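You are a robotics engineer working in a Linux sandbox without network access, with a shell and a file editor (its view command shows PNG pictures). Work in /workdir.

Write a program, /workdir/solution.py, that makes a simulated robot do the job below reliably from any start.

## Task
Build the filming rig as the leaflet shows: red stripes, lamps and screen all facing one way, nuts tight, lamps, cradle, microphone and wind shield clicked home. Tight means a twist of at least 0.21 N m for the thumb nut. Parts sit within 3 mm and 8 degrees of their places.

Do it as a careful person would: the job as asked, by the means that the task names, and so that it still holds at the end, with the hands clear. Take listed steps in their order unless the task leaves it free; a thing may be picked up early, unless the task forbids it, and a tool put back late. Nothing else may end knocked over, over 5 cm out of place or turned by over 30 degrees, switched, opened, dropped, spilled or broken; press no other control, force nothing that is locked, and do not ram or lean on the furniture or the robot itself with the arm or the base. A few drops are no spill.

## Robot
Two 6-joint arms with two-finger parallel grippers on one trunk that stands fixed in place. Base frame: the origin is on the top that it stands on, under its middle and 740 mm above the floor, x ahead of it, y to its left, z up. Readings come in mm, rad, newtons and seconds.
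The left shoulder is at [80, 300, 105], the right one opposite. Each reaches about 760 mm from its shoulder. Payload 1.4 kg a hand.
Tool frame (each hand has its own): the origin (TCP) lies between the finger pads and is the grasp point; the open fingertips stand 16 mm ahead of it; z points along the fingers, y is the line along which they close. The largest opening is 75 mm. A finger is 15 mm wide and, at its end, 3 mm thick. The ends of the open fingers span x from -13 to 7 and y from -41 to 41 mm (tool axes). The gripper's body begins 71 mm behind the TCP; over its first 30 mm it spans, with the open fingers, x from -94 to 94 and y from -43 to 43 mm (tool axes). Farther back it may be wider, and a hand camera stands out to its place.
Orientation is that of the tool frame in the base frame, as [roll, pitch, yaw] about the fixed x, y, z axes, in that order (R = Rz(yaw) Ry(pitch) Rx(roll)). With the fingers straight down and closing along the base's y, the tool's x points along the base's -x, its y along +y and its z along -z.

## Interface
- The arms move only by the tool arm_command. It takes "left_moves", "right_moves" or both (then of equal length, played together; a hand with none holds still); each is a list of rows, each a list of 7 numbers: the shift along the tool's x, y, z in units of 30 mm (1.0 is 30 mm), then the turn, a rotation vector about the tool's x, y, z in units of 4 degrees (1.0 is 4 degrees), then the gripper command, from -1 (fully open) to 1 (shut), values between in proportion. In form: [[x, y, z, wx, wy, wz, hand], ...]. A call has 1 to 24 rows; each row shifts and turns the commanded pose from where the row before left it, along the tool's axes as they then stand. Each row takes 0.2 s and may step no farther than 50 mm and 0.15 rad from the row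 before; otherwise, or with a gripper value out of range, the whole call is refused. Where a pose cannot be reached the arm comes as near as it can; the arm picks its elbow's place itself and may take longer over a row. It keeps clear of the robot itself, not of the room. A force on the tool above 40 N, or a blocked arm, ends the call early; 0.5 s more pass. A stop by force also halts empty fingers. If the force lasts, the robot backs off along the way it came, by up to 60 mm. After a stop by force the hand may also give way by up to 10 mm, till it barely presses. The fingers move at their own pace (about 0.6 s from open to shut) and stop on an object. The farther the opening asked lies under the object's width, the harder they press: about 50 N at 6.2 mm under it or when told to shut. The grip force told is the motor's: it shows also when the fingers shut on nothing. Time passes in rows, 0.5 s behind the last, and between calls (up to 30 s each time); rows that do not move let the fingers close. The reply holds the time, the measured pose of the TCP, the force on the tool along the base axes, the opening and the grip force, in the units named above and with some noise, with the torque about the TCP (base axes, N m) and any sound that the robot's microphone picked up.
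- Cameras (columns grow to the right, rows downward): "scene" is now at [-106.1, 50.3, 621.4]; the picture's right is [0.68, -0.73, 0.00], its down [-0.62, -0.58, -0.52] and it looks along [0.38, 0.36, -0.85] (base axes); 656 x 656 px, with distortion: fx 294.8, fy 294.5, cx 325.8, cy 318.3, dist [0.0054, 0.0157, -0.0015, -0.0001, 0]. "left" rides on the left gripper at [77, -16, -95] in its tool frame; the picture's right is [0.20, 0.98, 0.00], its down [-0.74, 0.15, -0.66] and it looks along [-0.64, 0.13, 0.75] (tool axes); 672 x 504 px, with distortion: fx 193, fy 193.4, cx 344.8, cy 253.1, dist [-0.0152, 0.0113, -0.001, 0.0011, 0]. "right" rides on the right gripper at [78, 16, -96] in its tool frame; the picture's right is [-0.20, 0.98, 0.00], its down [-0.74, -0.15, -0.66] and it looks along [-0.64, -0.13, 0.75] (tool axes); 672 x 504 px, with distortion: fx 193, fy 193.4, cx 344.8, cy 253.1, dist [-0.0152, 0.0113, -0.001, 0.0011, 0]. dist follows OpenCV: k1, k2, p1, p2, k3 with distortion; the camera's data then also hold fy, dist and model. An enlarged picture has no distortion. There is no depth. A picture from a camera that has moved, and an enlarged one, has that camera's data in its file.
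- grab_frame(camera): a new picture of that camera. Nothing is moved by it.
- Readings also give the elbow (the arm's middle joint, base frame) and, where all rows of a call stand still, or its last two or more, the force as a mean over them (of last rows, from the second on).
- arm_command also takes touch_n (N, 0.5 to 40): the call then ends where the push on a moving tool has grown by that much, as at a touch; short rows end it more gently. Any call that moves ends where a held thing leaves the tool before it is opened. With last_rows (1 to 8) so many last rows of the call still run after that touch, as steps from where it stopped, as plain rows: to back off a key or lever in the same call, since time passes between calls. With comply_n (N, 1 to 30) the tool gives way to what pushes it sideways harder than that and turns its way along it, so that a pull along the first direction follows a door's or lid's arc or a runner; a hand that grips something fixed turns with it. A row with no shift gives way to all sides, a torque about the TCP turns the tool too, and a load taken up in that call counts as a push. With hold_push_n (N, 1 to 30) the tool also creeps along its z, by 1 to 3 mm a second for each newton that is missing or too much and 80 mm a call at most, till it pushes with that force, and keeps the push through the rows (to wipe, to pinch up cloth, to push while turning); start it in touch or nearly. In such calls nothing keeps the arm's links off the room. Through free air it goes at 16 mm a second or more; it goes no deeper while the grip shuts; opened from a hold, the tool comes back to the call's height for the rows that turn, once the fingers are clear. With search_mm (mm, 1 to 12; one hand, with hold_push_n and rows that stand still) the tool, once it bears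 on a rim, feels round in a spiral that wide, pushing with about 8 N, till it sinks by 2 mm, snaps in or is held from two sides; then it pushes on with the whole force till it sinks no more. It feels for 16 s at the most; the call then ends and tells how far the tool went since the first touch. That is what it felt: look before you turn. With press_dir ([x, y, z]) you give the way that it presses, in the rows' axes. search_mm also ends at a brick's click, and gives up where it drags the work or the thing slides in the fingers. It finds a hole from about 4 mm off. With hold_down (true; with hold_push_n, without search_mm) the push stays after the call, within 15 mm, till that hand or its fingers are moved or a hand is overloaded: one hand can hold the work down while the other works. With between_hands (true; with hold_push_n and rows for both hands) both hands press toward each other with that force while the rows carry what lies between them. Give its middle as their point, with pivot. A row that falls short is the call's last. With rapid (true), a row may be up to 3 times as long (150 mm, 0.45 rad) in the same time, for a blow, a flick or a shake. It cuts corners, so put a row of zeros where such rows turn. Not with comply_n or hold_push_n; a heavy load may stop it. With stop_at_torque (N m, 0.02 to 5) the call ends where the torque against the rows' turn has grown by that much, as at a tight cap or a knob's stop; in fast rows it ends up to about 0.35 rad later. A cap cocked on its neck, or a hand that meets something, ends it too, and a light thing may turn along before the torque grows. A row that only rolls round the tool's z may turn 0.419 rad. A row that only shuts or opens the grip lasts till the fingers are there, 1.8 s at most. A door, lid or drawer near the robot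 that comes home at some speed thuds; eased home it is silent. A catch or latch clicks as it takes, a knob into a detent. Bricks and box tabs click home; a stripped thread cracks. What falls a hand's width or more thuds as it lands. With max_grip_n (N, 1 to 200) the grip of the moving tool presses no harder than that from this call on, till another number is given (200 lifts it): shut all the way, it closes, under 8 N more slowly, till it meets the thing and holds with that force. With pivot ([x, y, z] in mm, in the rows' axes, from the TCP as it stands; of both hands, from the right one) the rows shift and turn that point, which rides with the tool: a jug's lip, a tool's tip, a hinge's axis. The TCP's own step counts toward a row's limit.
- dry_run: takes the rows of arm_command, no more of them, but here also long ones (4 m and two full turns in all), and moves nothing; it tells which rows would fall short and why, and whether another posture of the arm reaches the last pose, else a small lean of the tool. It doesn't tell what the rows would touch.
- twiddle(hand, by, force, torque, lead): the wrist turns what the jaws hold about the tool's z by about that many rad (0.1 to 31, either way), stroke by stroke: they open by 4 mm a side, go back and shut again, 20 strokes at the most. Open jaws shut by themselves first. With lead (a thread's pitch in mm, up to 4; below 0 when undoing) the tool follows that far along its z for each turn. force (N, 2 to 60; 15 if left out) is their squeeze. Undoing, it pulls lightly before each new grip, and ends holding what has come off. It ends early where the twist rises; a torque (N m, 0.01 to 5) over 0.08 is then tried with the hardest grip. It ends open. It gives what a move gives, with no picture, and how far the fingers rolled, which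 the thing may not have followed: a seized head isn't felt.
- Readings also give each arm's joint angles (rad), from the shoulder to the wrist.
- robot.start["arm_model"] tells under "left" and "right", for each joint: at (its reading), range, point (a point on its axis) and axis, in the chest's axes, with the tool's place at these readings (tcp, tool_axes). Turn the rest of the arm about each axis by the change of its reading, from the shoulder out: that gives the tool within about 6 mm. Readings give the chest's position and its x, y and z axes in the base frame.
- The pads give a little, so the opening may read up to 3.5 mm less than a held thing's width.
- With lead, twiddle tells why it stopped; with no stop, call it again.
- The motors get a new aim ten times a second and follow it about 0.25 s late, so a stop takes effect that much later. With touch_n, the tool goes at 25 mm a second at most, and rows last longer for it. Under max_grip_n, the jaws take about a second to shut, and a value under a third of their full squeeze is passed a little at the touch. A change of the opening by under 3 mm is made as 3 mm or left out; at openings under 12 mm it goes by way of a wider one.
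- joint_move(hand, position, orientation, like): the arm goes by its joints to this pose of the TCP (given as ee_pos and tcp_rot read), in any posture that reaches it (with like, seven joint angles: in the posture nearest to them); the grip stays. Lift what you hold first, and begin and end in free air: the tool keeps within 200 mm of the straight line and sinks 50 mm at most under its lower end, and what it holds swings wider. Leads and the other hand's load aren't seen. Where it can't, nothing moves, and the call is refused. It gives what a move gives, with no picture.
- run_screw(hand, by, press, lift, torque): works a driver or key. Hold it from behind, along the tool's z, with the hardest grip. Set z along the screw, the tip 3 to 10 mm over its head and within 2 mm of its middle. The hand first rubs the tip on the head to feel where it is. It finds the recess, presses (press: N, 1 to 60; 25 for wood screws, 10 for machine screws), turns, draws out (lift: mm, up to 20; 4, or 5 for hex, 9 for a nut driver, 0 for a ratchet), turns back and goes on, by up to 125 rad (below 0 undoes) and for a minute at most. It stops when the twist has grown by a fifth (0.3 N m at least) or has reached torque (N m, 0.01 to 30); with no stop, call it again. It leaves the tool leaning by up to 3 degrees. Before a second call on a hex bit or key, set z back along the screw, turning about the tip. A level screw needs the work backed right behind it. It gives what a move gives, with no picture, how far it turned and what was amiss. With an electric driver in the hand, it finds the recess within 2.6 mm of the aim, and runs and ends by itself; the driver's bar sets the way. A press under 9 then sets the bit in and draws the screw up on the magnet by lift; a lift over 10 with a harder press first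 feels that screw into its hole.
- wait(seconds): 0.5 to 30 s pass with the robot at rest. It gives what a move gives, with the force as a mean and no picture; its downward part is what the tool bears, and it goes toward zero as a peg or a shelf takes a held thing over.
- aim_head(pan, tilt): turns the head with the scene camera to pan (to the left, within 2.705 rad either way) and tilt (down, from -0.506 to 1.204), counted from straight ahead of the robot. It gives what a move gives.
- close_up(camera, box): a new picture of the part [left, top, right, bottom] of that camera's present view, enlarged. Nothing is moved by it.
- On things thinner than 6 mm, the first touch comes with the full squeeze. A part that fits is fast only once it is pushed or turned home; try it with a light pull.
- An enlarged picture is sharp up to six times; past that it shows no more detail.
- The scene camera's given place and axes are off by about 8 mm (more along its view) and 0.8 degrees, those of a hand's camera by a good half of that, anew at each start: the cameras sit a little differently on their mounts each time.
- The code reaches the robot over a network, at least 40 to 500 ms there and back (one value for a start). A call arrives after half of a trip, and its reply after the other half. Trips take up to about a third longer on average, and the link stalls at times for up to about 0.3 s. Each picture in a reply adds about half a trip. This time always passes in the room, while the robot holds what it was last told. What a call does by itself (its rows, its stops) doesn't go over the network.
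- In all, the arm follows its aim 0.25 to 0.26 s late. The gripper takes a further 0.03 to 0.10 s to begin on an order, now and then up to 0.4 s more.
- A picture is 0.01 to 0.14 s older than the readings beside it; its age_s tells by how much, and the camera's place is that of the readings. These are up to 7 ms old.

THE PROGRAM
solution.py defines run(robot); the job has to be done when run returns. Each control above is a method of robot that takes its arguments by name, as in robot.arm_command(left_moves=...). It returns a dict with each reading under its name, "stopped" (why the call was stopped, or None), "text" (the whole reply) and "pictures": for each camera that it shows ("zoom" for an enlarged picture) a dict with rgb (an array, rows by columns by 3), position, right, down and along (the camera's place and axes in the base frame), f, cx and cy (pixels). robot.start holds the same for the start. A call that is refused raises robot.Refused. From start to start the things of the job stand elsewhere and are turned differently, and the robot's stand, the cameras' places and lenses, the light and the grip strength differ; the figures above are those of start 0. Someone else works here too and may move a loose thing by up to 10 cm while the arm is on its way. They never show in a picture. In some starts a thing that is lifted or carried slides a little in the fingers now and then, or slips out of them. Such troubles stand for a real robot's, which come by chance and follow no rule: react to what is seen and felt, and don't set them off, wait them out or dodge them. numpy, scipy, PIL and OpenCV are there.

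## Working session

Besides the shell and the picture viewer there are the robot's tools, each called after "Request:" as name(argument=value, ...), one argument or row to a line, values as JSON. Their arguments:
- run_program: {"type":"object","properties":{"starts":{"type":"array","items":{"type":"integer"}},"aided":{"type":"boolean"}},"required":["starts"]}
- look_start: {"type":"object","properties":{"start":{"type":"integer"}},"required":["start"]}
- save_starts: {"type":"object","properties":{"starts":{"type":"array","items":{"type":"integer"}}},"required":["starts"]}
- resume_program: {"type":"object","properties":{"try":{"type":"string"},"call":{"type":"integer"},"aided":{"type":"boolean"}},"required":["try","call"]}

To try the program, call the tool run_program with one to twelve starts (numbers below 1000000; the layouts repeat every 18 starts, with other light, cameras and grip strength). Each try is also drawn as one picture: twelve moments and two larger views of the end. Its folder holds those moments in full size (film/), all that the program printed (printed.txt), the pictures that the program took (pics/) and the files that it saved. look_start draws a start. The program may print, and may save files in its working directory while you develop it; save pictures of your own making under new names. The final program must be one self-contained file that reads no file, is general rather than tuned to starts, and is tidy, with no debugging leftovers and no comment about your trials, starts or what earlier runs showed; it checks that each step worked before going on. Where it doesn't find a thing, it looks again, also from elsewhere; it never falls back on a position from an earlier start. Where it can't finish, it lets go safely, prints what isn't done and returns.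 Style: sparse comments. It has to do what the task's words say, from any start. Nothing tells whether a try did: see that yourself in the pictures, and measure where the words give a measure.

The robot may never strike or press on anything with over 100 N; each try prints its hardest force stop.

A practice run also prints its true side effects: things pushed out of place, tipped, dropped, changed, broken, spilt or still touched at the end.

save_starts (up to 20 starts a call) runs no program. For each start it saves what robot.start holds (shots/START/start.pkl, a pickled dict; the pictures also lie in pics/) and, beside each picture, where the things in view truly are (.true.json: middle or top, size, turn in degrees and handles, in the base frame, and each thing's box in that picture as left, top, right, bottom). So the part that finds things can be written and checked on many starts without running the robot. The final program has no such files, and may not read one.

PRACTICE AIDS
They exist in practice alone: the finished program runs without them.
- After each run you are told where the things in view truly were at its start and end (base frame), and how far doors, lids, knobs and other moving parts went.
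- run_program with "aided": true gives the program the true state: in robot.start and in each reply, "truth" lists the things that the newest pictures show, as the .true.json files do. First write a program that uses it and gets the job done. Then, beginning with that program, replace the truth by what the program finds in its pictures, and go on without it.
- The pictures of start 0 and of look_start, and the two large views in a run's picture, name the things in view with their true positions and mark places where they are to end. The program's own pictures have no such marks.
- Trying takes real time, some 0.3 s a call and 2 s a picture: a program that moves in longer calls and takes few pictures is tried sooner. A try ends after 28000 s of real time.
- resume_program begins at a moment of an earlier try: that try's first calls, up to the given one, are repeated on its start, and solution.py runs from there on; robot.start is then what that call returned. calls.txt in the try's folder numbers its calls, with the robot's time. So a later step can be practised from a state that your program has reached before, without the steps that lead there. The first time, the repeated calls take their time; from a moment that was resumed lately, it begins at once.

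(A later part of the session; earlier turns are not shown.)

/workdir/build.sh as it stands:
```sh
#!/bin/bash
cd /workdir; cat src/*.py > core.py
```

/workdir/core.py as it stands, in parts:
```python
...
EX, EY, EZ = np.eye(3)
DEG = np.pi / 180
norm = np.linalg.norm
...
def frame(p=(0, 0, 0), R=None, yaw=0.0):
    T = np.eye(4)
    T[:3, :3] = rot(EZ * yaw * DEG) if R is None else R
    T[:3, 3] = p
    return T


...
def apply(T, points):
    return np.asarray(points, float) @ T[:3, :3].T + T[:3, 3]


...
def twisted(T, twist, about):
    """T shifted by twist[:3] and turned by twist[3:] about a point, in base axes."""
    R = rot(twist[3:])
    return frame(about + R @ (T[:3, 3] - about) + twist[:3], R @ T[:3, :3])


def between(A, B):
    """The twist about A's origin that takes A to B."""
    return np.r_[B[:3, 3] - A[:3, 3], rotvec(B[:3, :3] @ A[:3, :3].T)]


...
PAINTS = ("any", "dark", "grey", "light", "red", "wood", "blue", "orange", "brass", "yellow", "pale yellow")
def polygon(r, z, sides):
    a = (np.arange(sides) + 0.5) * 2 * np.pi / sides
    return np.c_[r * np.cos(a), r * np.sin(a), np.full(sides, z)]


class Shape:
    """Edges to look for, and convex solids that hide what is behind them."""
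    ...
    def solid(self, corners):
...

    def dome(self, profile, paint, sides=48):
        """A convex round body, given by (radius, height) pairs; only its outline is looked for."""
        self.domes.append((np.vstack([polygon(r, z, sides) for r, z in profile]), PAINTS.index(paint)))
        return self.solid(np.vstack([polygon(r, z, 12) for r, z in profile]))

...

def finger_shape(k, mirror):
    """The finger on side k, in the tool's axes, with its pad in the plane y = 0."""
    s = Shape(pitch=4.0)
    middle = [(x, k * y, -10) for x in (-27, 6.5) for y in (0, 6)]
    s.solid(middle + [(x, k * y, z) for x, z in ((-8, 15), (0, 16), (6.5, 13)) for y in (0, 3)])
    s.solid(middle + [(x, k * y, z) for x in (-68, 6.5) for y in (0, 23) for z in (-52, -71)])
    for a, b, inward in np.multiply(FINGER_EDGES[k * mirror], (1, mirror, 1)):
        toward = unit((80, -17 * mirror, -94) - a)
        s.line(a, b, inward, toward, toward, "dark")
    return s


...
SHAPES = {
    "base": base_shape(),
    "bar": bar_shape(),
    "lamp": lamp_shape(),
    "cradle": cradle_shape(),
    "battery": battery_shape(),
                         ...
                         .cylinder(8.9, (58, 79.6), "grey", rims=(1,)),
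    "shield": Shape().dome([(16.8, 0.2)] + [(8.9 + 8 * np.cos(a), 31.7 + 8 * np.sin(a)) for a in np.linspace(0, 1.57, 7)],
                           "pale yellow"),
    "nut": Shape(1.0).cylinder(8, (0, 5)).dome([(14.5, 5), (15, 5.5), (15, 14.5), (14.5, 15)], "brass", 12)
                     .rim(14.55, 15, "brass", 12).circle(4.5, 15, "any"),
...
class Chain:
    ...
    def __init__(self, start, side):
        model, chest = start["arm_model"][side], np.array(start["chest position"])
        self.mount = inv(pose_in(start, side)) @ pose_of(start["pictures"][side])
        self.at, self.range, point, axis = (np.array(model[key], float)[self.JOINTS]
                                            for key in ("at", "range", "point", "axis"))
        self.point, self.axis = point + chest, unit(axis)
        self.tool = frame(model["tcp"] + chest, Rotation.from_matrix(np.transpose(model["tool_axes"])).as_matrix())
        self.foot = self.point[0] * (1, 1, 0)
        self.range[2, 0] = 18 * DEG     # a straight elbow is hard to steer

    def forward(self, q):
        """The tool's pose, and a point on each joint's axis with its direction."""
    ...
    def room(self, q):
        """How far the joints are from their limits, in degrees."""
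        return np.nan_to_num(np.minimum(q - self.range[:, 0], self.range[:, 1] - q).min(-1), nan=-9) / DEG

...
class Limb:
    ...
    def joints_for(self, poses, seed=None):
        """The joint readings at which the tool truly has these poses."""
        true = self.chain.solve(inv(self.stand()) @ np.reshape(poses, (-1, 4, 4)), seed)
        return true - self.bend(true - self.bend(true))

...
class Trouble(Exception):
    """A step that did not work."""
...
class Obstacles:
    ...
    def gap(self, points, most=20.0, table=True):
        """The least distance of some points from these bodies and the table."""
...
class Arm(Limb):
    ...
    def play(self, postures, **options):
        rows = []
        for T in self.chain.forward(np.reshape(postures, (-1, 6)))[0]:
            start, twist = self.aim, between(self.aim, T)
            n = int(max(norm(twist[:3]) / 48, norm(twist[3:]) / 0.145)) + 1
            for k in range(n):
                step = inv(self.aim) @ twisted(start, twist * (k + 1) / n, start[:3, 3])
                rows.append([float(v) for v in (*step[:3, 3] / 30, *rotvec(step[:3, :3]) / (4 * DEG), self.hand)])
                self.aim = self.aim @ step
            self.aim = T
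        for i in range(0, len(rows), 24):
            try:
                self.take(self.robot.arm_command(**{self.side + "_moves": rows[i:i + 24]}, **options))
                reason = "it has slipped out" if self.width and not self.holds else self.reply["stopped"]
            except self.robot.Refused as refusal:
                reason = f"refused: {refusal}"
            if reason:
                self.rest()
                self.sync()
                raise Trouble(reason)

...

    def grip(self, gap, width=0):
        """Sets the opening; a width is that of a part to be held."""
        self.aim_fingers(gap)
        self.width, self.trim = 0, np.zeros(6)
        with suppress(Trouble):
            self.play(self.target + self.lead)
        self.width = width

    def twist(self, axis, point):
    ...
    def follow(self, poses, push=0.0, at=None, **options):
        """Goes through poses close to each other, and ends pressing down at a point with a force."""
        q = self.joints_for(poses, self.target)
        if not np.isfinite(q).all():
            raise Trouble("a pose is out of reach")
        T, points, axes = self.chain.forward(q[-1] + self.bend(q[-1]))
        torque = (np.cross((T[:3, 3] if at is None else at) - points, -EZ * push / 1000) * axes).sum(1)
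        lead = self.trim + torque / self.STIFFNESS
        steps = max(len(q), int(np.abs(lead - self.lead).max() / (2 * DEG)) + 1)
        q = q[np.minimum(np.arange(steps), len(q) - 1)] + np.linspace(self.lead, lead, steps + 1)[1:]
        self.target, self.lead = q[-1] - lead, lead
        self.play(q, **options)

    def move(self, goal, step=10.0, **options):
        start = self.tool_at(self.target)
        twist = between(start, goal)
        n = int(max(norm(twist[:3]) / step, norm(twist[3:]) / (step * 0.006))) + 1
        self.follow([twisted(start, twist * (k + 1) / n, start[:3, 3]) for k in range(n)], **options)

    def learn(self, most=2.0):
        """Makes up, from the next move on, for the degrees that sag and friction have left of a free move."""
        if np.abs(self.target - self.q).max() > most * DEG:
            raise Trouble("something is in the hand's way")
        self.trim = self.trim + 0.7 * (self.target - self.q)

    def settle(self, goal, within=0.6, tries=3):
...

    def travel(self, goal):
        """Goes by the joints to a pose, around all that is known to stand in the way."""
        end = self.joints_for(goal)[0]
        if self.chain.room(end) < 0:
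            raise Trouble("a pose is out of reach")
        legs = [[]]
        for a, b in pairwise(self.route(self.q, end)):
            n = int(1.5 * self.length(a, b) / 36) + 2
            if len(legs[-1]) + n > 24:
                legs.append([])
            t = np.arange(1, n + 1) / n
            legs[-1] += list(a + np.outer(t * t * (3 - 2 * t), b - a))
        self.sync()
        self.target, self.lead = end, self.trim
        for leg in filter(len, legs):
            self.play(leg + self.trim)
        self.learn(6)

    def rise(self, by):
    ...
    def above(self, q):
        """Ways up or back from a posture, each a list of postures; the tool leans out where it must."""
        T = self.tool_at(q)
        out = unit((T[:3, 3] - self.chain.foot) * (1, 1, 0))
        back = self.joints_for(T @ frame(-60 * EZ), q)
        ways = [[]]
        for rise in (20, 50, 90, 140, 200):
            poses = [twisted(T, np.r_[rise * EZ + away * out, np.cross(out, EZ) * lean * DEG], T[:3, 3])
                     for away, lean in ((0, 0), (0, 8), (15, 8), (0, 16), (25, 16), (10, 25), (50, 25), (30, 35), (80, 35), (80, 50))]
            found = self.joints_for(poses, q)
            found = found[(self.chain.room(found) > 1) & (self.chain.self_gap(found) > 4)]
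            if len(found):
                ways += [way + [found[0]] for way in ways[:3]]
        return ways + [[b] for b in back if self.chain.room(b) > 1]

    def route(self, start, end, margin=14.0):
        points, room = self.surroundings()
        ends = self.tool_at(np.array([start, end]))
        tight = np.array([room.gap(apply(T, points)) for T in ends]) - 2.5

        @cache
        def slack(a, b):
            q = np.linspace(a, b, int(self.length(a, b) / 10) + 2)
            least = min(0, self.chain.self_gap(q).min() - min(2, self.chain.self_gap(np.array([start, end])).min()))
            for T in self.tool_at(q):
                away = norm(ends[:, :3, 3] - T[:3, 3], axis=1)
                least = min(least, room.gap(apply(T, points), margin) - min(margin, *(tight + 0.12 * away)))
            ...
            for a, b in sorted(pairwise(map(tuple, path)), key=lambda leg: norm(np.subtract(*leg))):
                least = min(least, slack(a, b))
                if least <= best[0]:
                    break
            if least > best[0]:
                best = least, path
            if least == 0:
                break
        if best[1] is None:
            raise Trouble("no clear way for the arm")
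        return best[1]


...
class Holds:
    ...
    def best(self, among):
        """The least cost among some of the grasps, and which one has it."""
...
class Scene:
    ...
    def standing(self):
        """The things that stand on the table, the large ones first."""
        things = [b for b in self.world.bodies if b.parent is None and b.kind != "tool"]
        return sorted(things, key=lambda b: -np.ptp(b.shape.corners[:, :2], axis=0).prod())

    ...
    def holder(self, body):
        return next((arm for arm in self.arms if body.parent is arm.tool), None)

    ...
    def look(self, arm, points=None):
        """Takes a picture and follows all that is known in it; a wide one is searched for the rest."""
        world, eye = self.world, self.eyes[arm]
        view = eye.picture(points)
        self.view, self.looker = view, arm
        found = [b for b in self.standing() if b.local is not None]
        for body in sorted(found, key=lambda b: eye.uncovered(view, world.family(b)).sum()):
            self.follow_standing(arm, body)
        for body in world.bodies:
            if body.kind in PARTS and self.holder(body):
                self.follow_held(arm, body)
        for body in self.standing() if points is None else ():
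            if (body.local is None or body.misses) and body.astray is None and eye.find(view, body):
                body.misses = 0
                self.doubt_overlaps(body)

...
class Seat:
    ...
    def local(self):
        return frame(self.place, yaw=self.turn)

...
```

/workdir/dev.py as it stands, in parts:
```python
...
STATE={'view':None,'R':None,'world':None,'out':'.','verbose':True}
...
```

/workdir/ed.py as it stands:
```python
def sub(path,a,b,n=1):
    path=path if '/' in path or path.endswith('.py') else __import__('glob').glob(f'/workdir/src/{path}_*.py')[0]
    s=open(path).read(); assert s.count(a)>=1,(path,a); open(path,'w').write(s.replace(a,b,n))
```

View /workdir/pics/sheet.png

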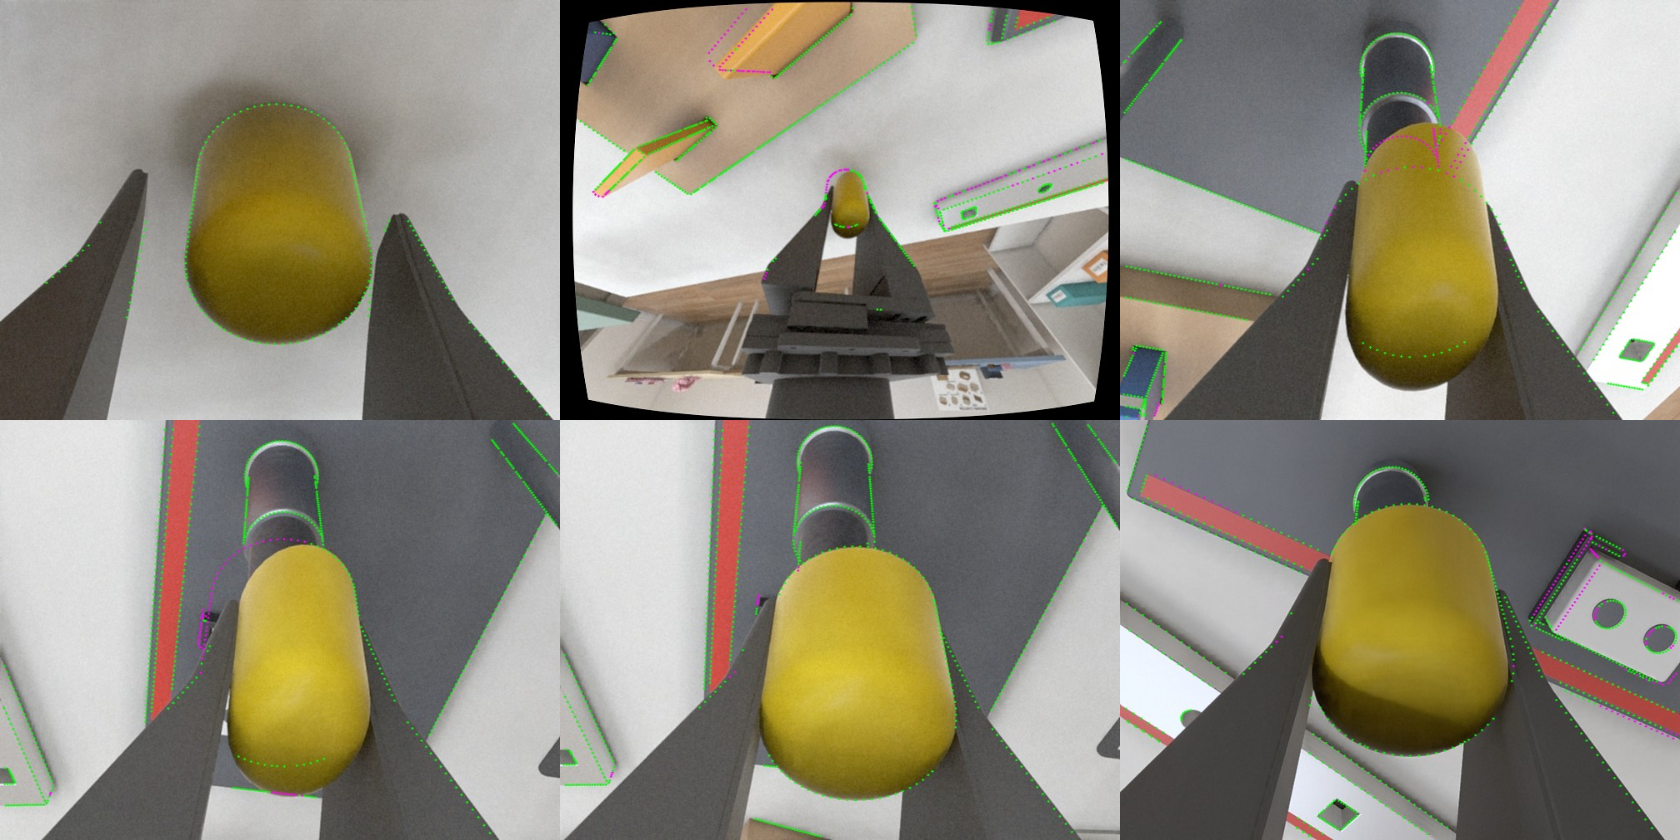

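```bash
cd /workdir && cp core.py old/core_024.py && python3 - <<'E'
from ed import sub
# arm
sub('40','''        self.range[2, 0] = 18 * DEG     # a straight elbow is hard to steer''','''        self.range[2, 0] = 26 * DEG     # a straight elbow is hard to steer''')
sub('40','''        """How far the joints are from their limits, in degrees."""
        return np.nan_to_num(np.minimum(q - self.range[:, 0], self.range[:, 1] - q).min(-1), nan=-9) / DEG''','''        """How far the joints are from their limits, in degrees; the elbow's count half."""
        room = np.minimum(q - self.range[:, 0], self.range[:, 1] - q) * (1, 1, 0.5, 1, 1, 1)
        return np.nan_to_num(room.min(-1), nan=-9) / DEG''')
sub('55','''            start, twist = self.aim, between(self.aim, T)
''','''            T = twisted(T, self.trim, T[:3, 3])
            start, twist = self.aim, between(self.aim, T)
''')
sub('55','''    def grip(self, gap, width=0):''','''    def grip(self, gap, width=0, force=200):''')
sub('55','''        self.width, self.trim = 0, np.zeros(6)
        with suppress(Trouble):
            self.play(self.target + self.lead)
        self.width = width
''','''        self.width = 0
        with suppress(Trouble):
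            self.play(self.target + self.lead, max_grip_n=force)
        self.width, self.trim = width, np.zeros(6)
''')
sub('55','lead = self.trim + torque / self.STIFFNESS','lead = torque / self.STIFFNESS')
sub('55','''    def learn(self, most=2.0):
        """Makes up, from the next move on, for the degrees that sag and friction have left of a free move."""
        if np.abs(self.target - self.q).max() > most * DEG:
            raise Trouble("something is in the hand's way")
        self.trim = self.trim + 0.7 * (self.target - self.q)
''','''    def learn(self, most=14.0):
        """Makes up, from the next move on, for what sag and friction have left of a free move."""
        miss = between(self.read, self.chain.forward(self.target)[0])
        if norm(miss[:3]) > most:
            raise Trouble("something is in the hand's way")
        self.trim = self.trim + 0.7 * miss
''')
sub('55','''    def travel(self, goal):
        """Goes by the joints to a pose, around all that is known to stand in the way."""
        end = self.joints_for(goal)[0]
        if self.chain.room(end) < 0:
            raise Trouble("a pose is out of reach")
        legs = [[]]
        for a, b in pairwise(self.route(self.q, end)):
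''','''    def travel(self, goal, wary=False):
        """Goes by the joints to a pose, around all that is known to stand in the way."""
        end = self.joints_for(goal)[0]
        if self.chain.room(end) < 0:
            raise Trouble("a pose is out of reach")
        path = (wary or self.side == "right") and self.route(self.q, end, 35) or self.route(self.q, end, 14)
        if not path:
            raise Trouble("there is no clear way for the arm")
        legs = [[]]
        for a, b in pairwise(path):
''')
sub('55','''        self.target, self.lead = end, self.trim
        for leg in filter(len, legs):
            self.play(leg + self.trim)
        self.learn(6)
''','''        self.target, self.lead = end, np.zeros(6)
        for leg in filter(len, legs):
            self.play(leg)
        self.learn(25)
''')
sub('55','''        back = self.joints_for(T @ frame(-60 * EZ), q)
        ways = [[]]
''','''        backs = self.joints_for([T @ frame(-back * EZ) for back in (60, 120)], q)
        backs = [[b] for b in backs[self.chain.room(backs) > 1]]
        ways = [[]]
''')
sub('55','''        return ways + [[b] for b in back if self.chain.room(b) > 1]''','''        return ways + backs + [back + way for back in backs for way in ways[1:] if len(way) == 1][-3:]''')
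sub('55','def route(self, start, end, margin=14.0):','def route(self, start, end, margin):')
sub('55','''        tight = np.array([room.gap(apply(T, points)) for T in ends]) - 2.5''','''        tight = np.array([room.gap(apply(T, points), margin + 6) for T in ends]) - 2.5''')
sub('55','''        if best[1] is None:
            raise Trouble("no clear way for the arm")
''','')
# shield
sub('20','''    def dome(self, profile, paint, sides=48):''','''    def dome(self, profile, paint, sides=48, squash=np.eye(3)):''')
sub('20','''        self.domes.append((np.vstack([polygon(r, z, sides) for r, z in profile]), PAINTS.index(paint)))
        return self.solid(np.vstack([polygon(r, z, 12) for r, z in profile]))''','''        self.domes.append((np.vstack([polygon(r, z, sides) for r, z in profile]) @ squash, PAINTS.index(paint)))
        return self.solid(np.vstack([polygon(r, z, 12) for r, z in profile]) @ squash)''')
sub('25','''    "shield": Shape().dome([(16.8, 0.2)] + [(8.9 + 8 * np.cos(a), 31.7 + 8 * np.sin(a)) for a in np.linspace(0, 1.57, 7)],
                           "pale yellow"),
''','''    "shield": shield_shape(),
''')
sub('25','''def finger_shape(k, mirror):''','''def shield_shape(way=EY, width=33.6):
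    """The foam, squashed along a way to a width."""
    profile = [(16.8, 0.2)] + [(8.9 + 8 * np.cos(a), 31.7 + 8 * np.sin(a)) for a in np.linspace(0, np.pi / 2, 7)]
    return Shape().dome(profile, "pale yellow", squash=np.eye(3) - max(0, 1 - width / 33.6) * np.outer(way, way))


def finger_shape(k, mirror):''')
sub('68','''        found = [b for b in self.standing() if b.local is not None]
''','''        holder = self.holder(self.shield)
        self.shield.shape = shield_shape(self.shield.local[1, :3], holder.gap + 1) if holder else SHAPES["shield"]
        found = [b for b in self.standing() if b.local is not None]
''')
E
cat > t21.py <<'E'
from dev import *
STATE['verbose']=0
for run,ck,upto in (('024_start9',None,0),):
    import glob
    cks=sorted(int(f[-8:-4]) for f in glob.glob(f'runs/{run}/ck*.pkl')); print(cks[:4])
E
./build.sh; python3 t21.py; ls runs/024_start9/ck0* | head -4
```

```text
[20, 48, 76, 171]
runs/024_start9/ck0020.pkl
runs/024_start9/ck0048.pkl
runs/024_start9/ck0076.pkl
runs/024_start9/ck0171.pkl
```

```bash
cd /workdir; ls; wc -l src/*.py; cat build.sh; cat solution.py
```

```text
__pycache__
build.sh
bundle.pkl
bundle.py
cams.pkl
core.py
dev.py
devlib.py
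ed.py
fing.pkl
geo.py
kin.py
knock.py
lay.py
old
ov.py
pics
plan_t.py
rep.py
runs
sheet.py
shots
solution.py
src
st.py
start0
stiff.py
t1.py
t10.py
t11.py
t12.py
t13.py
t14.py
t15.py
t16.py
t17.py
t18.py
t19.py
t2.py
t20.py
t21.py
t3.py
t4.py
t5.py
t6.py
t7.py
t8.py
t9.py
tr.py
viz.py
    81 src/10_math.py
   160 src/20_shape.py
   122 src/25_models.py
   153 src/30_vision.py
    84 src/40_arm.py
   220 src/50_world.py
   256 src/55_motion.py
   159 src/60_eye.py
   253 src/65_grasp.py
   193 src/68_scene.py
   436 src/70_task.py
  2117 total
#!/bin/bash
cd /workdir; cat src/*.py > core.py
import sys; sys.path.insert(0,'/workdir')
from dev import *
NAMES={'remote':'shutter remote','microphone':'stick microphone','shield':'wind shield','tube':'spacer tube','bar':'cross bar','nut':'thumb nut','cradle':'phone cradle','lamp':'video lamp','battery':'battery pack','filter':'warm filter','phone':'smartphone'}
START=int(os.getcwd().split('start')[-1]) if 'start' in os.getcwd() else -1
DROP={5:0,6:0,12:8}
def truth(R,b,at):
    ts=[t for t in R.last_truth if t['name']==NAMES[b.kind]]
    return min(ts,key=lambda t:norm(np.array(t['centre'][:2])-at[:2])) if ts else None
def record(B,R,b):
    at=b.astray[:3,3]; checkpoint(B,f'{b.kind} FALLEN at {at.round()}'); a=B.left
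    for turn,off in ((0,0),(70,25)):
        p=at[:2]+off
        B.look_from_above(a,*p,a.bearing(at)+turn)
        B.look(a,np.array([(at[0]+i*110,at[1]+j*110,0) for i in (-1,1) for j in (-1,1)]))
        if t:=truth(R,b,at):
            c=np.array(t['centre'],float); r=norm(t['size'])/2+15
            B.look(a,np.array([c+(i*r,j*r,0) for i in (-1,1) for j in (-1,1)]))
    loud('FALLEN',b.kind,R.n,at.round(),t and (t['centre'],t.get('size'),t['yaw']))
def drop(B,R,seat,rng):
    b=seat.body; B.pick(seat); a=B.holder(b)
    end=a.joints_for(seat.goal(a,seat.part.entry+16) if seat.parent.root is B.base else a.leaned(shifted(B.base.pose,(-40,0,160))@inv(b.local),B.base.pose[:3,3]))[0]
    path=np.array(a.route(a.q,end)); s=np.r_[0,np.cumsum([a.length(p,q) for p,q in pairwise(path)])]
    u=np.linspace(0,s[-1]*rng.uniform(0.05,0.9),20); q=np.array([np.interp(u,s,path[:,j]) for j in range(6)]).T
    a.play(q); a.target,a.lead=q[-1],np.zeros(6); a.grip(a.gap+22); B.lose(b); a.rise(30); record(B,R,b)
def run(robot):
    quiet(); R=Proxy(robot); hook(R); t0=time.time(); rng=np.random.default_rng(START); loud(os.getcwd())
    try:
        B=Builder(R); B.survey(); report(B); checkpoint(B,'survey')
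        def search(self,b,last):
            b.astray=last; record(self,R,b); raise KeyError('fallen')
        Scene.search=search
        seats=list(B.steps())
        if DROP.get(START)==0: seats.append(seats.pop(5))
        for k,seat in enumerate(seats):
            STATE['seat']=seat
            if k>=DROP.get(START,99):
                STATE['seat']=None
                if seat.parent.local is None or seat.parent.root is not B.base: seat.parent,seat.place=B.base,(-40,0,130 if k>7 else 60)
                try: drop(B,R,seat,rng)
                except Trouble as e:
                    loud('drop trouble',seat.body.kind,e); B.recover(seat.body)
                    if a:=B.holder(seat.body): a.grip(70); B.lose(seat.body); a.rise(30); record(B,R,seat.body)
                continue
            B.install(seat); checkpoint(B,f'{k} {seat.body.kind} done')
        B.park(); report(B); loud('finished')
    except Exception:
        print(traceback.format_exc()); loud(traceback.format_exc()[-200:])
    loud('calls',R.n,'pics',R.npic,'real',round(time.time()-t0))
    save(R)
```

```bash
cd /workdir; cat src/70_task.py
```

```text
PITCH = 1.25
PUSHES = (8, 13, 19, 25, 30, 34)


class Seat:
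    """Where a part is to end, on the thing that takes it."""

    def __init__(self, body, parent, place):
        self.body, self.parent, self.place, self.part = body, parent, place, PARTS[body.kind]
        self.turn, self.clicked, self.stuck = 0, False, False
        body.homes.append((parent, self.local))

    @property
    def local(self):
        return frame(self.place, yaw=self.turn)

    @property
    def pose(self):
        return self.parent.pose @ self.local

    def offset(self):
        """How far the part is off to the side where it enters, and how high it is."""
        T = inv(self.pose) @ self.body.pose
        return np.r_[apply(T, EZ * max(0, self.part.entry - T[2, 3]))[:2], T[2, 3]]

    def entered(self):
        T = inv(self.pose) @ self.body.pose
        faces_right = len(self.part.turns) > 1 or abs(yaw_of(T)) < 8
        return norm(T[:2, 3]) < 3.5 and lean_of(T) < 8 and faces_right and -4 < T[2, 3] < max(4, self.part.entry - 2)

    def goal(self, arm, height, aside=(0, 0)):
        """The tool's pose that holds the part at a height over the seat."""
        pose = self.pose @ frame((*aside, height)) @ inv(self.body.local)
        mouth = apply(self.pose, (*aside, max(height, self.part.entry)))
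        return arm.leaned(pose, mouth, self.pose[:3, 1] if self.body.kind in ("bar", "phone") else None)


class Builder(Scene):
    def steps(self):
        base, bar, lamps = self.base, self.bar, self.lamps
        yield Seat(self.remote, base, (*BRACKET, 12))
        yield Seat(self.microphone, base, (*SOCKET, 14))
        yield Seat(self.shield, self.microphone, (0, 0, 57))
        yield from (Seat(tube, base, (*post, 12)) for tube, post in zip(self.tubes, POSTS))
        yield Seat(bar, base, (-40, 0, 92))
        yield from (Seat(nut, base, (*post, 106)) for nut, post in zip(self.nuts, POSTS))
        yield Seat(self.cradle, bar, (0, 0, 2))
        yield from (Seat(lamp, bar, (0, y, 2)) for lamp, y in zip(lamps, (135, -135)))
        yield from (Seat(battery, lamp, (-16.5, 0, 34)) for battery, lamp in zip(self.batteries, lamps))
        yield from (Seat(filter_, lamp, (12.4, 0, 26)) for filter_, lamp in zip(self.filters, lamps))
        yield Seat(self.phone, self.cradle, (0, 0, 40))

    def install(self, seat, tries=8):
        body = seat.body
        for attempt in range(tries):
            try:
                if attempt:
                    self.recover(body)
                self.locate(seat.parent.root)
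                self.locate(body.root)
                if not self.holder(body) and (seat.stuck or not seat.entered()):
                    self.pick(seat)
                if self.holder(body):
                    self.set_in(self.ready_hand(seat), seat)
                else:
                    self.look_at(self.left, body)
                return self.screw_down(self.left, seat) if body.kind == "nut" else self.finish(seat)
            except Trouble as trouble:
                print(f"Trouble with the {body.kind}: {trouble}.")
        raise Trouble(f"the {body.kind} cannot be set in")

    def recover(self, body):
        """Gets the hands, and the part if it is still held, clear of all else."""
        if (holder := self.holder(body)) and not holder.holds:
            self.lose(body)
        holder = self.holder(body)
        for arm in self.arms:
            if arm is not holder:
                if arm.width or arm.squeeze > 1.5:
                    arm.grip(arm.gap + 12)
                if arm.clearance(arm.pose) < 12:
                    with suppress(Trouble):
                        if holder:
                            arm.draw_back(60)
                        else:
                            arm.rise(40)
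        if holder:
            self.lift(holder, body)

    def park(self):
        for body in self.world.bodies:
            if body.kind in PARTS and self.holder(body):
                with suppress(Trouble):
                    self.recover(body)
                    if arm := self.holder(body):
                        self.put_down(arm, body)
        for arm in (self.right, self.left):
            if norm(between(arm.pose, arm.home)[:3]) > 40:
                with suppress(Trouble):
                    arm.travel(arm.home)

    # Picking up

    def plan_pick(self, seat):
        if grasp := choose_grasp(self.left, seat.body, seat.pose):
            return self.left, grasp
        self.calibrate_right()
        if grasp := choose_grasp(self.right, seat.body, seat.pose):
            return self.right, grasp
        return Relay(self.arms, seat.body, seat.pose, 6).from_table()

    def pick(self, seat):
        """Looks from above the planned grasp, planning anew while the part is not where it was thought."""
        body, unseen = seat.body, 0

        def above(margin):
            pose = body.pose @ grasp.pose
            pose = shifted(pose, (body.corners[:, 2].max() - pose[2, 3] + 18 + margin) * EZ)
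            return arm.leaned(pose, pose[:3, 3])

        def as_planned():
            change = between(planned, body.pose)
            return not body.root.misses and norm(change[:3]) < 12 and (len(seat.part.turns) > 1 or norm(change[3:]) < 12 * DEG)

        for _ in range(5):
            self.locate(body.root)
            (arm, grasp), planned = self.plan_pick(seat), body.pose
            self.make_way(arm)
            arm.aim_fingers(grasp.width + 16)
            arm.travel(above(12))
            self.look(arm)
            if as_planned():
                arm.move(above(3))
                arm.learn()
                self.close_look(arm, body)
                if not self.sees(arm, body):
                    unseen += 1
                    if unseen % 2 == 0 and not body.root.misses:
                        self.lose(body)
                elif as_planned():
                    self.seize(arm, body, grasp, EZ)
                    self.lift(arm, body)
                    return self.look(arm)
        raise Trouble("it is not seen clearly")

    def seize(self, arm, body, grasp, back):
        """Stops short of the grasp for a last look, and shuts the fingers on the part."""
        arm.move(shifted(body.pose @ grasp.pose, 4 * back))
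        arm.learn()
        self.close_look(arm, body)
        if not self.sees(arm, body):
            raise Trouble("it is not between the fingers")
        arm.settle(body.pose @ grasp.pose, within=1, tries=2)
        if np.ptp(body.corners[:, 2]) < 10 and not self.holder(body):
            arm.move(body.pose @ grasp.pose, push=3)
        gap, width = (grasp.width - 10,) * 2 if PARTS[body.kind].soft else (0, grasp.width)
        arm.grip(gap, width)
        if not arm.holds or abs(arm.gap - width) > 3.5:
            raise Trouble("the fingers missed it")
        self.take_hold(arm, body, grasp)

    def take_hold(self, arm, body, grasp):
        """The pads centre the part between them and set it square."""
        world = self.world
        arm.grasp, body.astray, body.misses = grasp, None, 0
        world.attach(body, arm.tool)
        world.loosen(body, (0.3, 3, 0.3), (4, 0.7, 4), arm.pose)
        R = arm.pose[:3, :3]
        miss = between(body.pose @ grasp.pose, arm.pose)
        rows = world.relative(body, arm.tool, arm.pose[:3, 3])
        ways = np.array([np.r_[R[:, 1], 0, 0, 0], np.r_[0, 0, 0, R[:, 0]], np.r_[0, 0, 0, R[:, 2]]])
        world.measure(ways @ rows, ways @ miss, (0.2, 0.4 * DEG, 0.4 * DEG))

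    def lift(self, arm, body):
        """Lifts a part clear, and again if its weight has sagged the arm."""
        room = Obstacles(self.world.things())
        for _ in range(2):
            points = cloud([body], frame())
            if rise := next((rise for rise in range(0, 130, 5) if room.gap(points + rise * EZ) > 10), 130):
                arm.rise(rise + 5)
                arm.learn(6)

    def let_go(self, arm, body):
        arm.grip(arm.grasp.width + 10)
        if arm.grasp.final:
            arm.rise(body.corners[:, 2].max() - arm.pose[2, 3] + 26)
        else:
            arm.draw_back(stand_off(body, arm.grasp) + 10)

    def put_down(self, arm, body):
        """Sets a part down on a free spot, as flat as the hand can lay it."""
        spot = self.free_spot(arm, body)
        rests = [frame(yaw=yaw) @ rest for rest in resting_poses(body) for yaw in ANY_TURN]
        grasps = [Grasp(rest @ inv(body.local), arm.grasp.width, apply(rest, body.shape.middle)[2] / 2) for rest in rests]
        cost, k = Holds(arm, body, grasps, spot, 20).best(range(len(grasps)))
        if cost == np.inf:
            raise Trouble("there is no way to put it down")
        goal = spot @ grasps[k].pose
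        self.make_way(arm)
        arm.travel(shifted(goal, 25 * EZ))
        arm.settle(shifted(goal, 6 * EZ), tries=1)
        arm.move(shifted(goal, -EZ), step=3)
        self.world.put(body, None, spot @ rests[k], (3, 3, 0), 3)
        body.astray = body.pose
        self.let_go(arm, body)

    # Changing hands

    def ready_hand(self, seat):
        """Passes a part from hand to hand till one holds it so that it can be set in."""
        body = seat.body
        for _ in range(3):
            arm, seat.turn = self.holder(body), 0
            arm.grasp = held = replace(arm.grasp, pose=inv(body.local), cost=0)
            ways = list(product(seat.part.turns, sorted({grasp.drop for grasp in seat.part.grasps})))
            grasps = [replace(held, drop=drop, cost=drop / 8).turned(turn) for turn, drop in ways]
            cost, k = Holds(arm, body, grasps, seat.pose, seat.part.entry, 2.5 * held.final).best(range(len(grasps)))
            if cost < np.inf:
                seat.turn, held.drop = ways[k]
                return arm
            self.calibrate_right()
            if not (plan := Relay(self.arms, body, seat.pose, 3.5).from_hand(arm, held)):
                break
            self.hand_over(arm, body, *plan)
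        self.put_down(self.holder(body), body)
        raise Trouble("it has to be picked up anew")

    def hand_over(self, giver, body, grasp, pose):
        taker, back = self.other(giver), stand_off(body, grasp)
        self.make_way(giver)
        giver.travel(pose @ inv(body.local))
        self.look(giver)
        taker.aim_fingers(grasp.width + 16)
        taker.travel(body.pose @ grasp.pose @ frame(-(back + 15) * EZ))
        self.look(taker)
        taker.settle(body.pose @ grasp.pose @ frame(-back * EZ), tries=1)
        self.close_look(taker, body)
        if not self.sees(taker, body, 5):
            raise Trouble("the other hand does not see it")
        self.seize(taker, body, grasp, -taker.pose[:3, 2])
        giver.grip(giver.grasp.width + 12)
        giver.draw_back(stand_off(body, giver.grasp) + 10)
        taker.learn(6)
        self.make_way(taker)
        self.look(taker)

    # Setting in

    def set_in(self, arm, seat):
        body, part, planned = seat.body, seat.part, seat.pose
        self.make_way(arm)
        arm.heard, seat.stuck = "", False
        arm.travel(seat.goal(arm, part.entry + part.rim + 16))
        self.look(arm)
        if seat.parent.root.misses or norm(between(planned, seat.pose)[:3]) > 15:
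            raise Trouble("its seat is not where it was")
        for attempt in range(4):
            self.line_up(arm, seat)
            if self.lower(arm, seat, 2.5 + attempt / 2):
                break
        else:
            raise Trouble("it does not go in")
        with suppress(Trouble):
            for force in () if arm.grasp.drop else PUSHES[1:] if part.clicks and not part.soft else (4,):
                if "snap" not in arm.heard:
                    arm.move(seat.goal(arm, max(0, seat.offset()[2] - 2)), push=force, at=seat.pose[:3, 3])
            arm.move(seat.goal(arm, seat.offset()[2]))
        seat.clicked = "snap" in arm.heard
        self.world.put(body, seat.parent, seat.local @ frame(7.4 * EZ * (body.kind == "nut")), (0.3, 0.3, 0.5), 0.7)
        self.let_go(arm, body)
        self.look(arm)

    def line_up(self, arm, seat):
        top = seat.part.entry + seat.part.rim
        for height in (top + 7, top + 4):
            arm.move(seat.goal(arm, height), step=6)
            arm.learn()
            self.close_look(arm, seat.body, height - seat.part.entry + 5)
        if seat.parent.root.share < 0.45:
            seat.parent.root.misses += 1
            raise Trouble("its seat is not seen")
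        for _ in range(4):
            arm.move(seat.goal(arm, top + 2))
            arm.learn()
            if norm(seat.offset()[:2]) < 0.7:
                break

    def lower(self, arm, seat, reach):
        """Lowers a part step by step, feeling round in a spiral wherever it is held up."""
        end = arm.grasp.drop + 2 * seat.part.clicks
        while (height := seat.offset()[2]) > end + 3:
            goal = max(end - 2, height - 11)
            arm.move(seat.goal(arm, goal), step=2.5)
            if (height := seat.offset()[2]) > max(goal + 4, end + 3):
                turn = np.arange(1, 25) * np.pi / 4 + 2 * reach
                spiral = np.r_[np.linspace(0.5, reach, 21), 2, 1, 0] * [np.cos(turn), np.sin(turn)]
                arm.follow([seat.goal(arm, height - 4, aside) for aside in spiral.T])
                arm.move(seat.goal(arm, max(end - 2, height - 7)), step=2.5)
                if seat.offset()[2] > max(height - 2.5, end + 3):
                    return False
        return True

    def finish(self, seat):
        """Sees that a part is home, and presses on it if it is not."""
        body = seat.body
        for presses_left in (2, 1, 0):
            if seat.clicked or (height := self.height_of(seat)) < 3 and not seat.part.clicks:
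                break
            if presses_left:
                self.press_on(seat, PUSHES if seat.part.clicks else (3, 7))
            elif height > 4:
                seat.stuck = True
                raise Trouble("it sticks")
            elif seat.part.clicks:
                print(f"The {body.kind} looks to be home, but no click was heard.")
        self.world.put(body, seat.parent, seat.local, 0.3, 0.7)

    def height_of(self, seat):
        body = seat.body
        self.world.loosen(body, (0.8, 0.8, 6), (1.5, 1.5, 0))
        self.close_look(self.looker, body, -8)
        if not (self.sees(self.looker, body, 5, 10) and seat.entered()):
            self.lose(body)
            raise Trouble("it is not in its place")
        return seat.offset()[2]

    def press_on(self, seat, forces):
        """Presses on top of a part with the shut fingers, harder each time, till it clicks."""
        body = seat.body
        corners = body.shape.corners
        top = corners[corners[:, 2] > body.top - 0.1]
        top = np.r_[(top.min(0) + top.max(0))[:2] / 2, body.top]
        poses = [Grasp(tool_pose(top, heading, tilt) @ frame(-16 * EZ), 0, tilt / 5 + 2 * abs(np.sin(heading * DEG)))
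                 for heading in ANY_TURN for tilt in range(0, 45, 5)]
        for arm in (self.looker, self.other(self.looker)):
            cost, k = Holds(arm, body, poses, body.pose, 10).best(range(len(poses)))
            if cost < np.inf:
                break
        else:
            return
        self.make_way(arm)
        arm.travel(shifted(body.pose @ poses[k].pose, 14 * EZ))
        self.close_look(arm, body)
        arm.grip(2)
        pose, arm.heard = body.pose @ poses[k].pose, ""
        arm.settle(shifted(pose, 8 * EZ), within=1.5)
        with suppress(Trouble):
            arm.move(pose, step=3)
            for force in forces:
                if "snap" not in arm.heard:
                    arm.move(pose, push=force, at=apply(pose, 16 * EZ))
        seat.clicked = "snap" in arm.heard
        arm.move(shifted(pose, 15 * EZ))
        arm.aim_fingers(50)
        arm.rise(10)
        self.look(arm)

    # The nuts; headings count from the line between the arm's foot and the post

    def over_nut(self, arm, seat, heading, height):
        at = seat.pose[:3, 3] + (height + 19) * EZ
        return arm.leaned(tool_pose(at, arm.bearing(at) + heading, 0), at - 10 * EZ)

    def swing(self, arm, seat, heading, height, **options):
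        """Turns the hand about the post, ending at a height of the nut over its seat."""
        now = arm.tool_at(arm.target)
        start = wrap(np.arctan2(-now[0, 1], now[1, 1]) / DEG - arm.bearing(seat.pose[:3, 3])), now[2, 3] - seat.pose[2, 3] - 19
        path = np.linspace(start, (heading, height), int(abs(heading - start[0]) / 7.5) + 2)[1:]
        arm.follow([self.over_nut(arm, seat, *step) for step in path], **options)

    @contextmanager
    def gripping(self, arm, seat, heading):
        """Turns the open hand back, sees how high the nut is, and holds it there meanwhile."""
        nut, base = seat.body, seat.parent
        self.swing(arm, seat, heading, seat.offset()[2])
        arm.sync()
        self.close_look(arm, nut, 8)
        height = np.clip(seat.offset()[2], 0, 9)
        if norm(between(arm.pose, self.over_nut(arm, seat, heading, height))[:3]) > 2.5:
            arm.move(self.over_nut(arm, seat, heading, height))
        arm.grip(0, 29)
        if abs(arm.gap - 29) > 2.5:
            raise Trouble("the fingers missed it")
        self.world.attach(nut, arm.tool)
        try:
            yield height
        finally:
            local = frame(seat.place + np.clip(seat.offset()[2], 0, 9) * EZ, yaw=yaw_of(inv(base.pose) @ nut.pose))
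            self.world.put(nut, base, local, (0.2, 0.2, 1), (0.3, 0.3, 8))
            arm.grip(42)

    def screw_down(self, arm, seat):
        """Turns a nut down its post, stroke by stroke, till it is tight."""
        self.make_way(arm)
        arm.aim_fingers(42)
        arm.travel(self.over_nut(arm, seat, 75, 34))
        self.look(arm)
        height = self.height_of(seat)
        arm.move(self.over_nut(arm, seat, 75, height), step=6)
        for _ in range(30):
            resists = True
            with self.gripping(arm, seat, 75) as height, suppress(Trouble):
                self.swing(arm, seat, -75, height - PITCH * 150 / 360 - 0.5, stop_at_torque=0.3)
                resists = arm.twist(-EZ, seat.pose[:3, 3]) > 0.4
            if resists and self.tighten(arm, seat):
                return arm.rise(35)
        raise Trouble("it does not come tight")

    def tighten(self, arm, seat):
        """Turns on in small steps till the twist is ample, or stays high while the pads slip."""
        twists = []
        with self.gripping(arm, seat, 45) as height:
            for heading in range(40, -45, -5):
                self.swing(arm, seat, heading, height)
                twists.append(arm.twist(-EZ, seat.pose[:3, 3]))
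                if tight := twists[-1] > 0.7 or sum(twist > 0.47 for twist in twists) > 4:
                    break
            arm.move(arm.pose)
        if tight and height > 2.5:
            raise Trouble("it jams above the bar")
        return tight


def run(robot):
    builder = Builder(robot)
    to_do = list(builder.steps())
    try:
        builder.survey()
        while to_do:
            builder.install(to_do[0])
            to_do.pop(0)
    except Trouble as trouble:
        print(f"Stopped: {trouble}. Not in place: {', '.join(seat.body.kind for seat in to_do)}.")
    builder.park()
```

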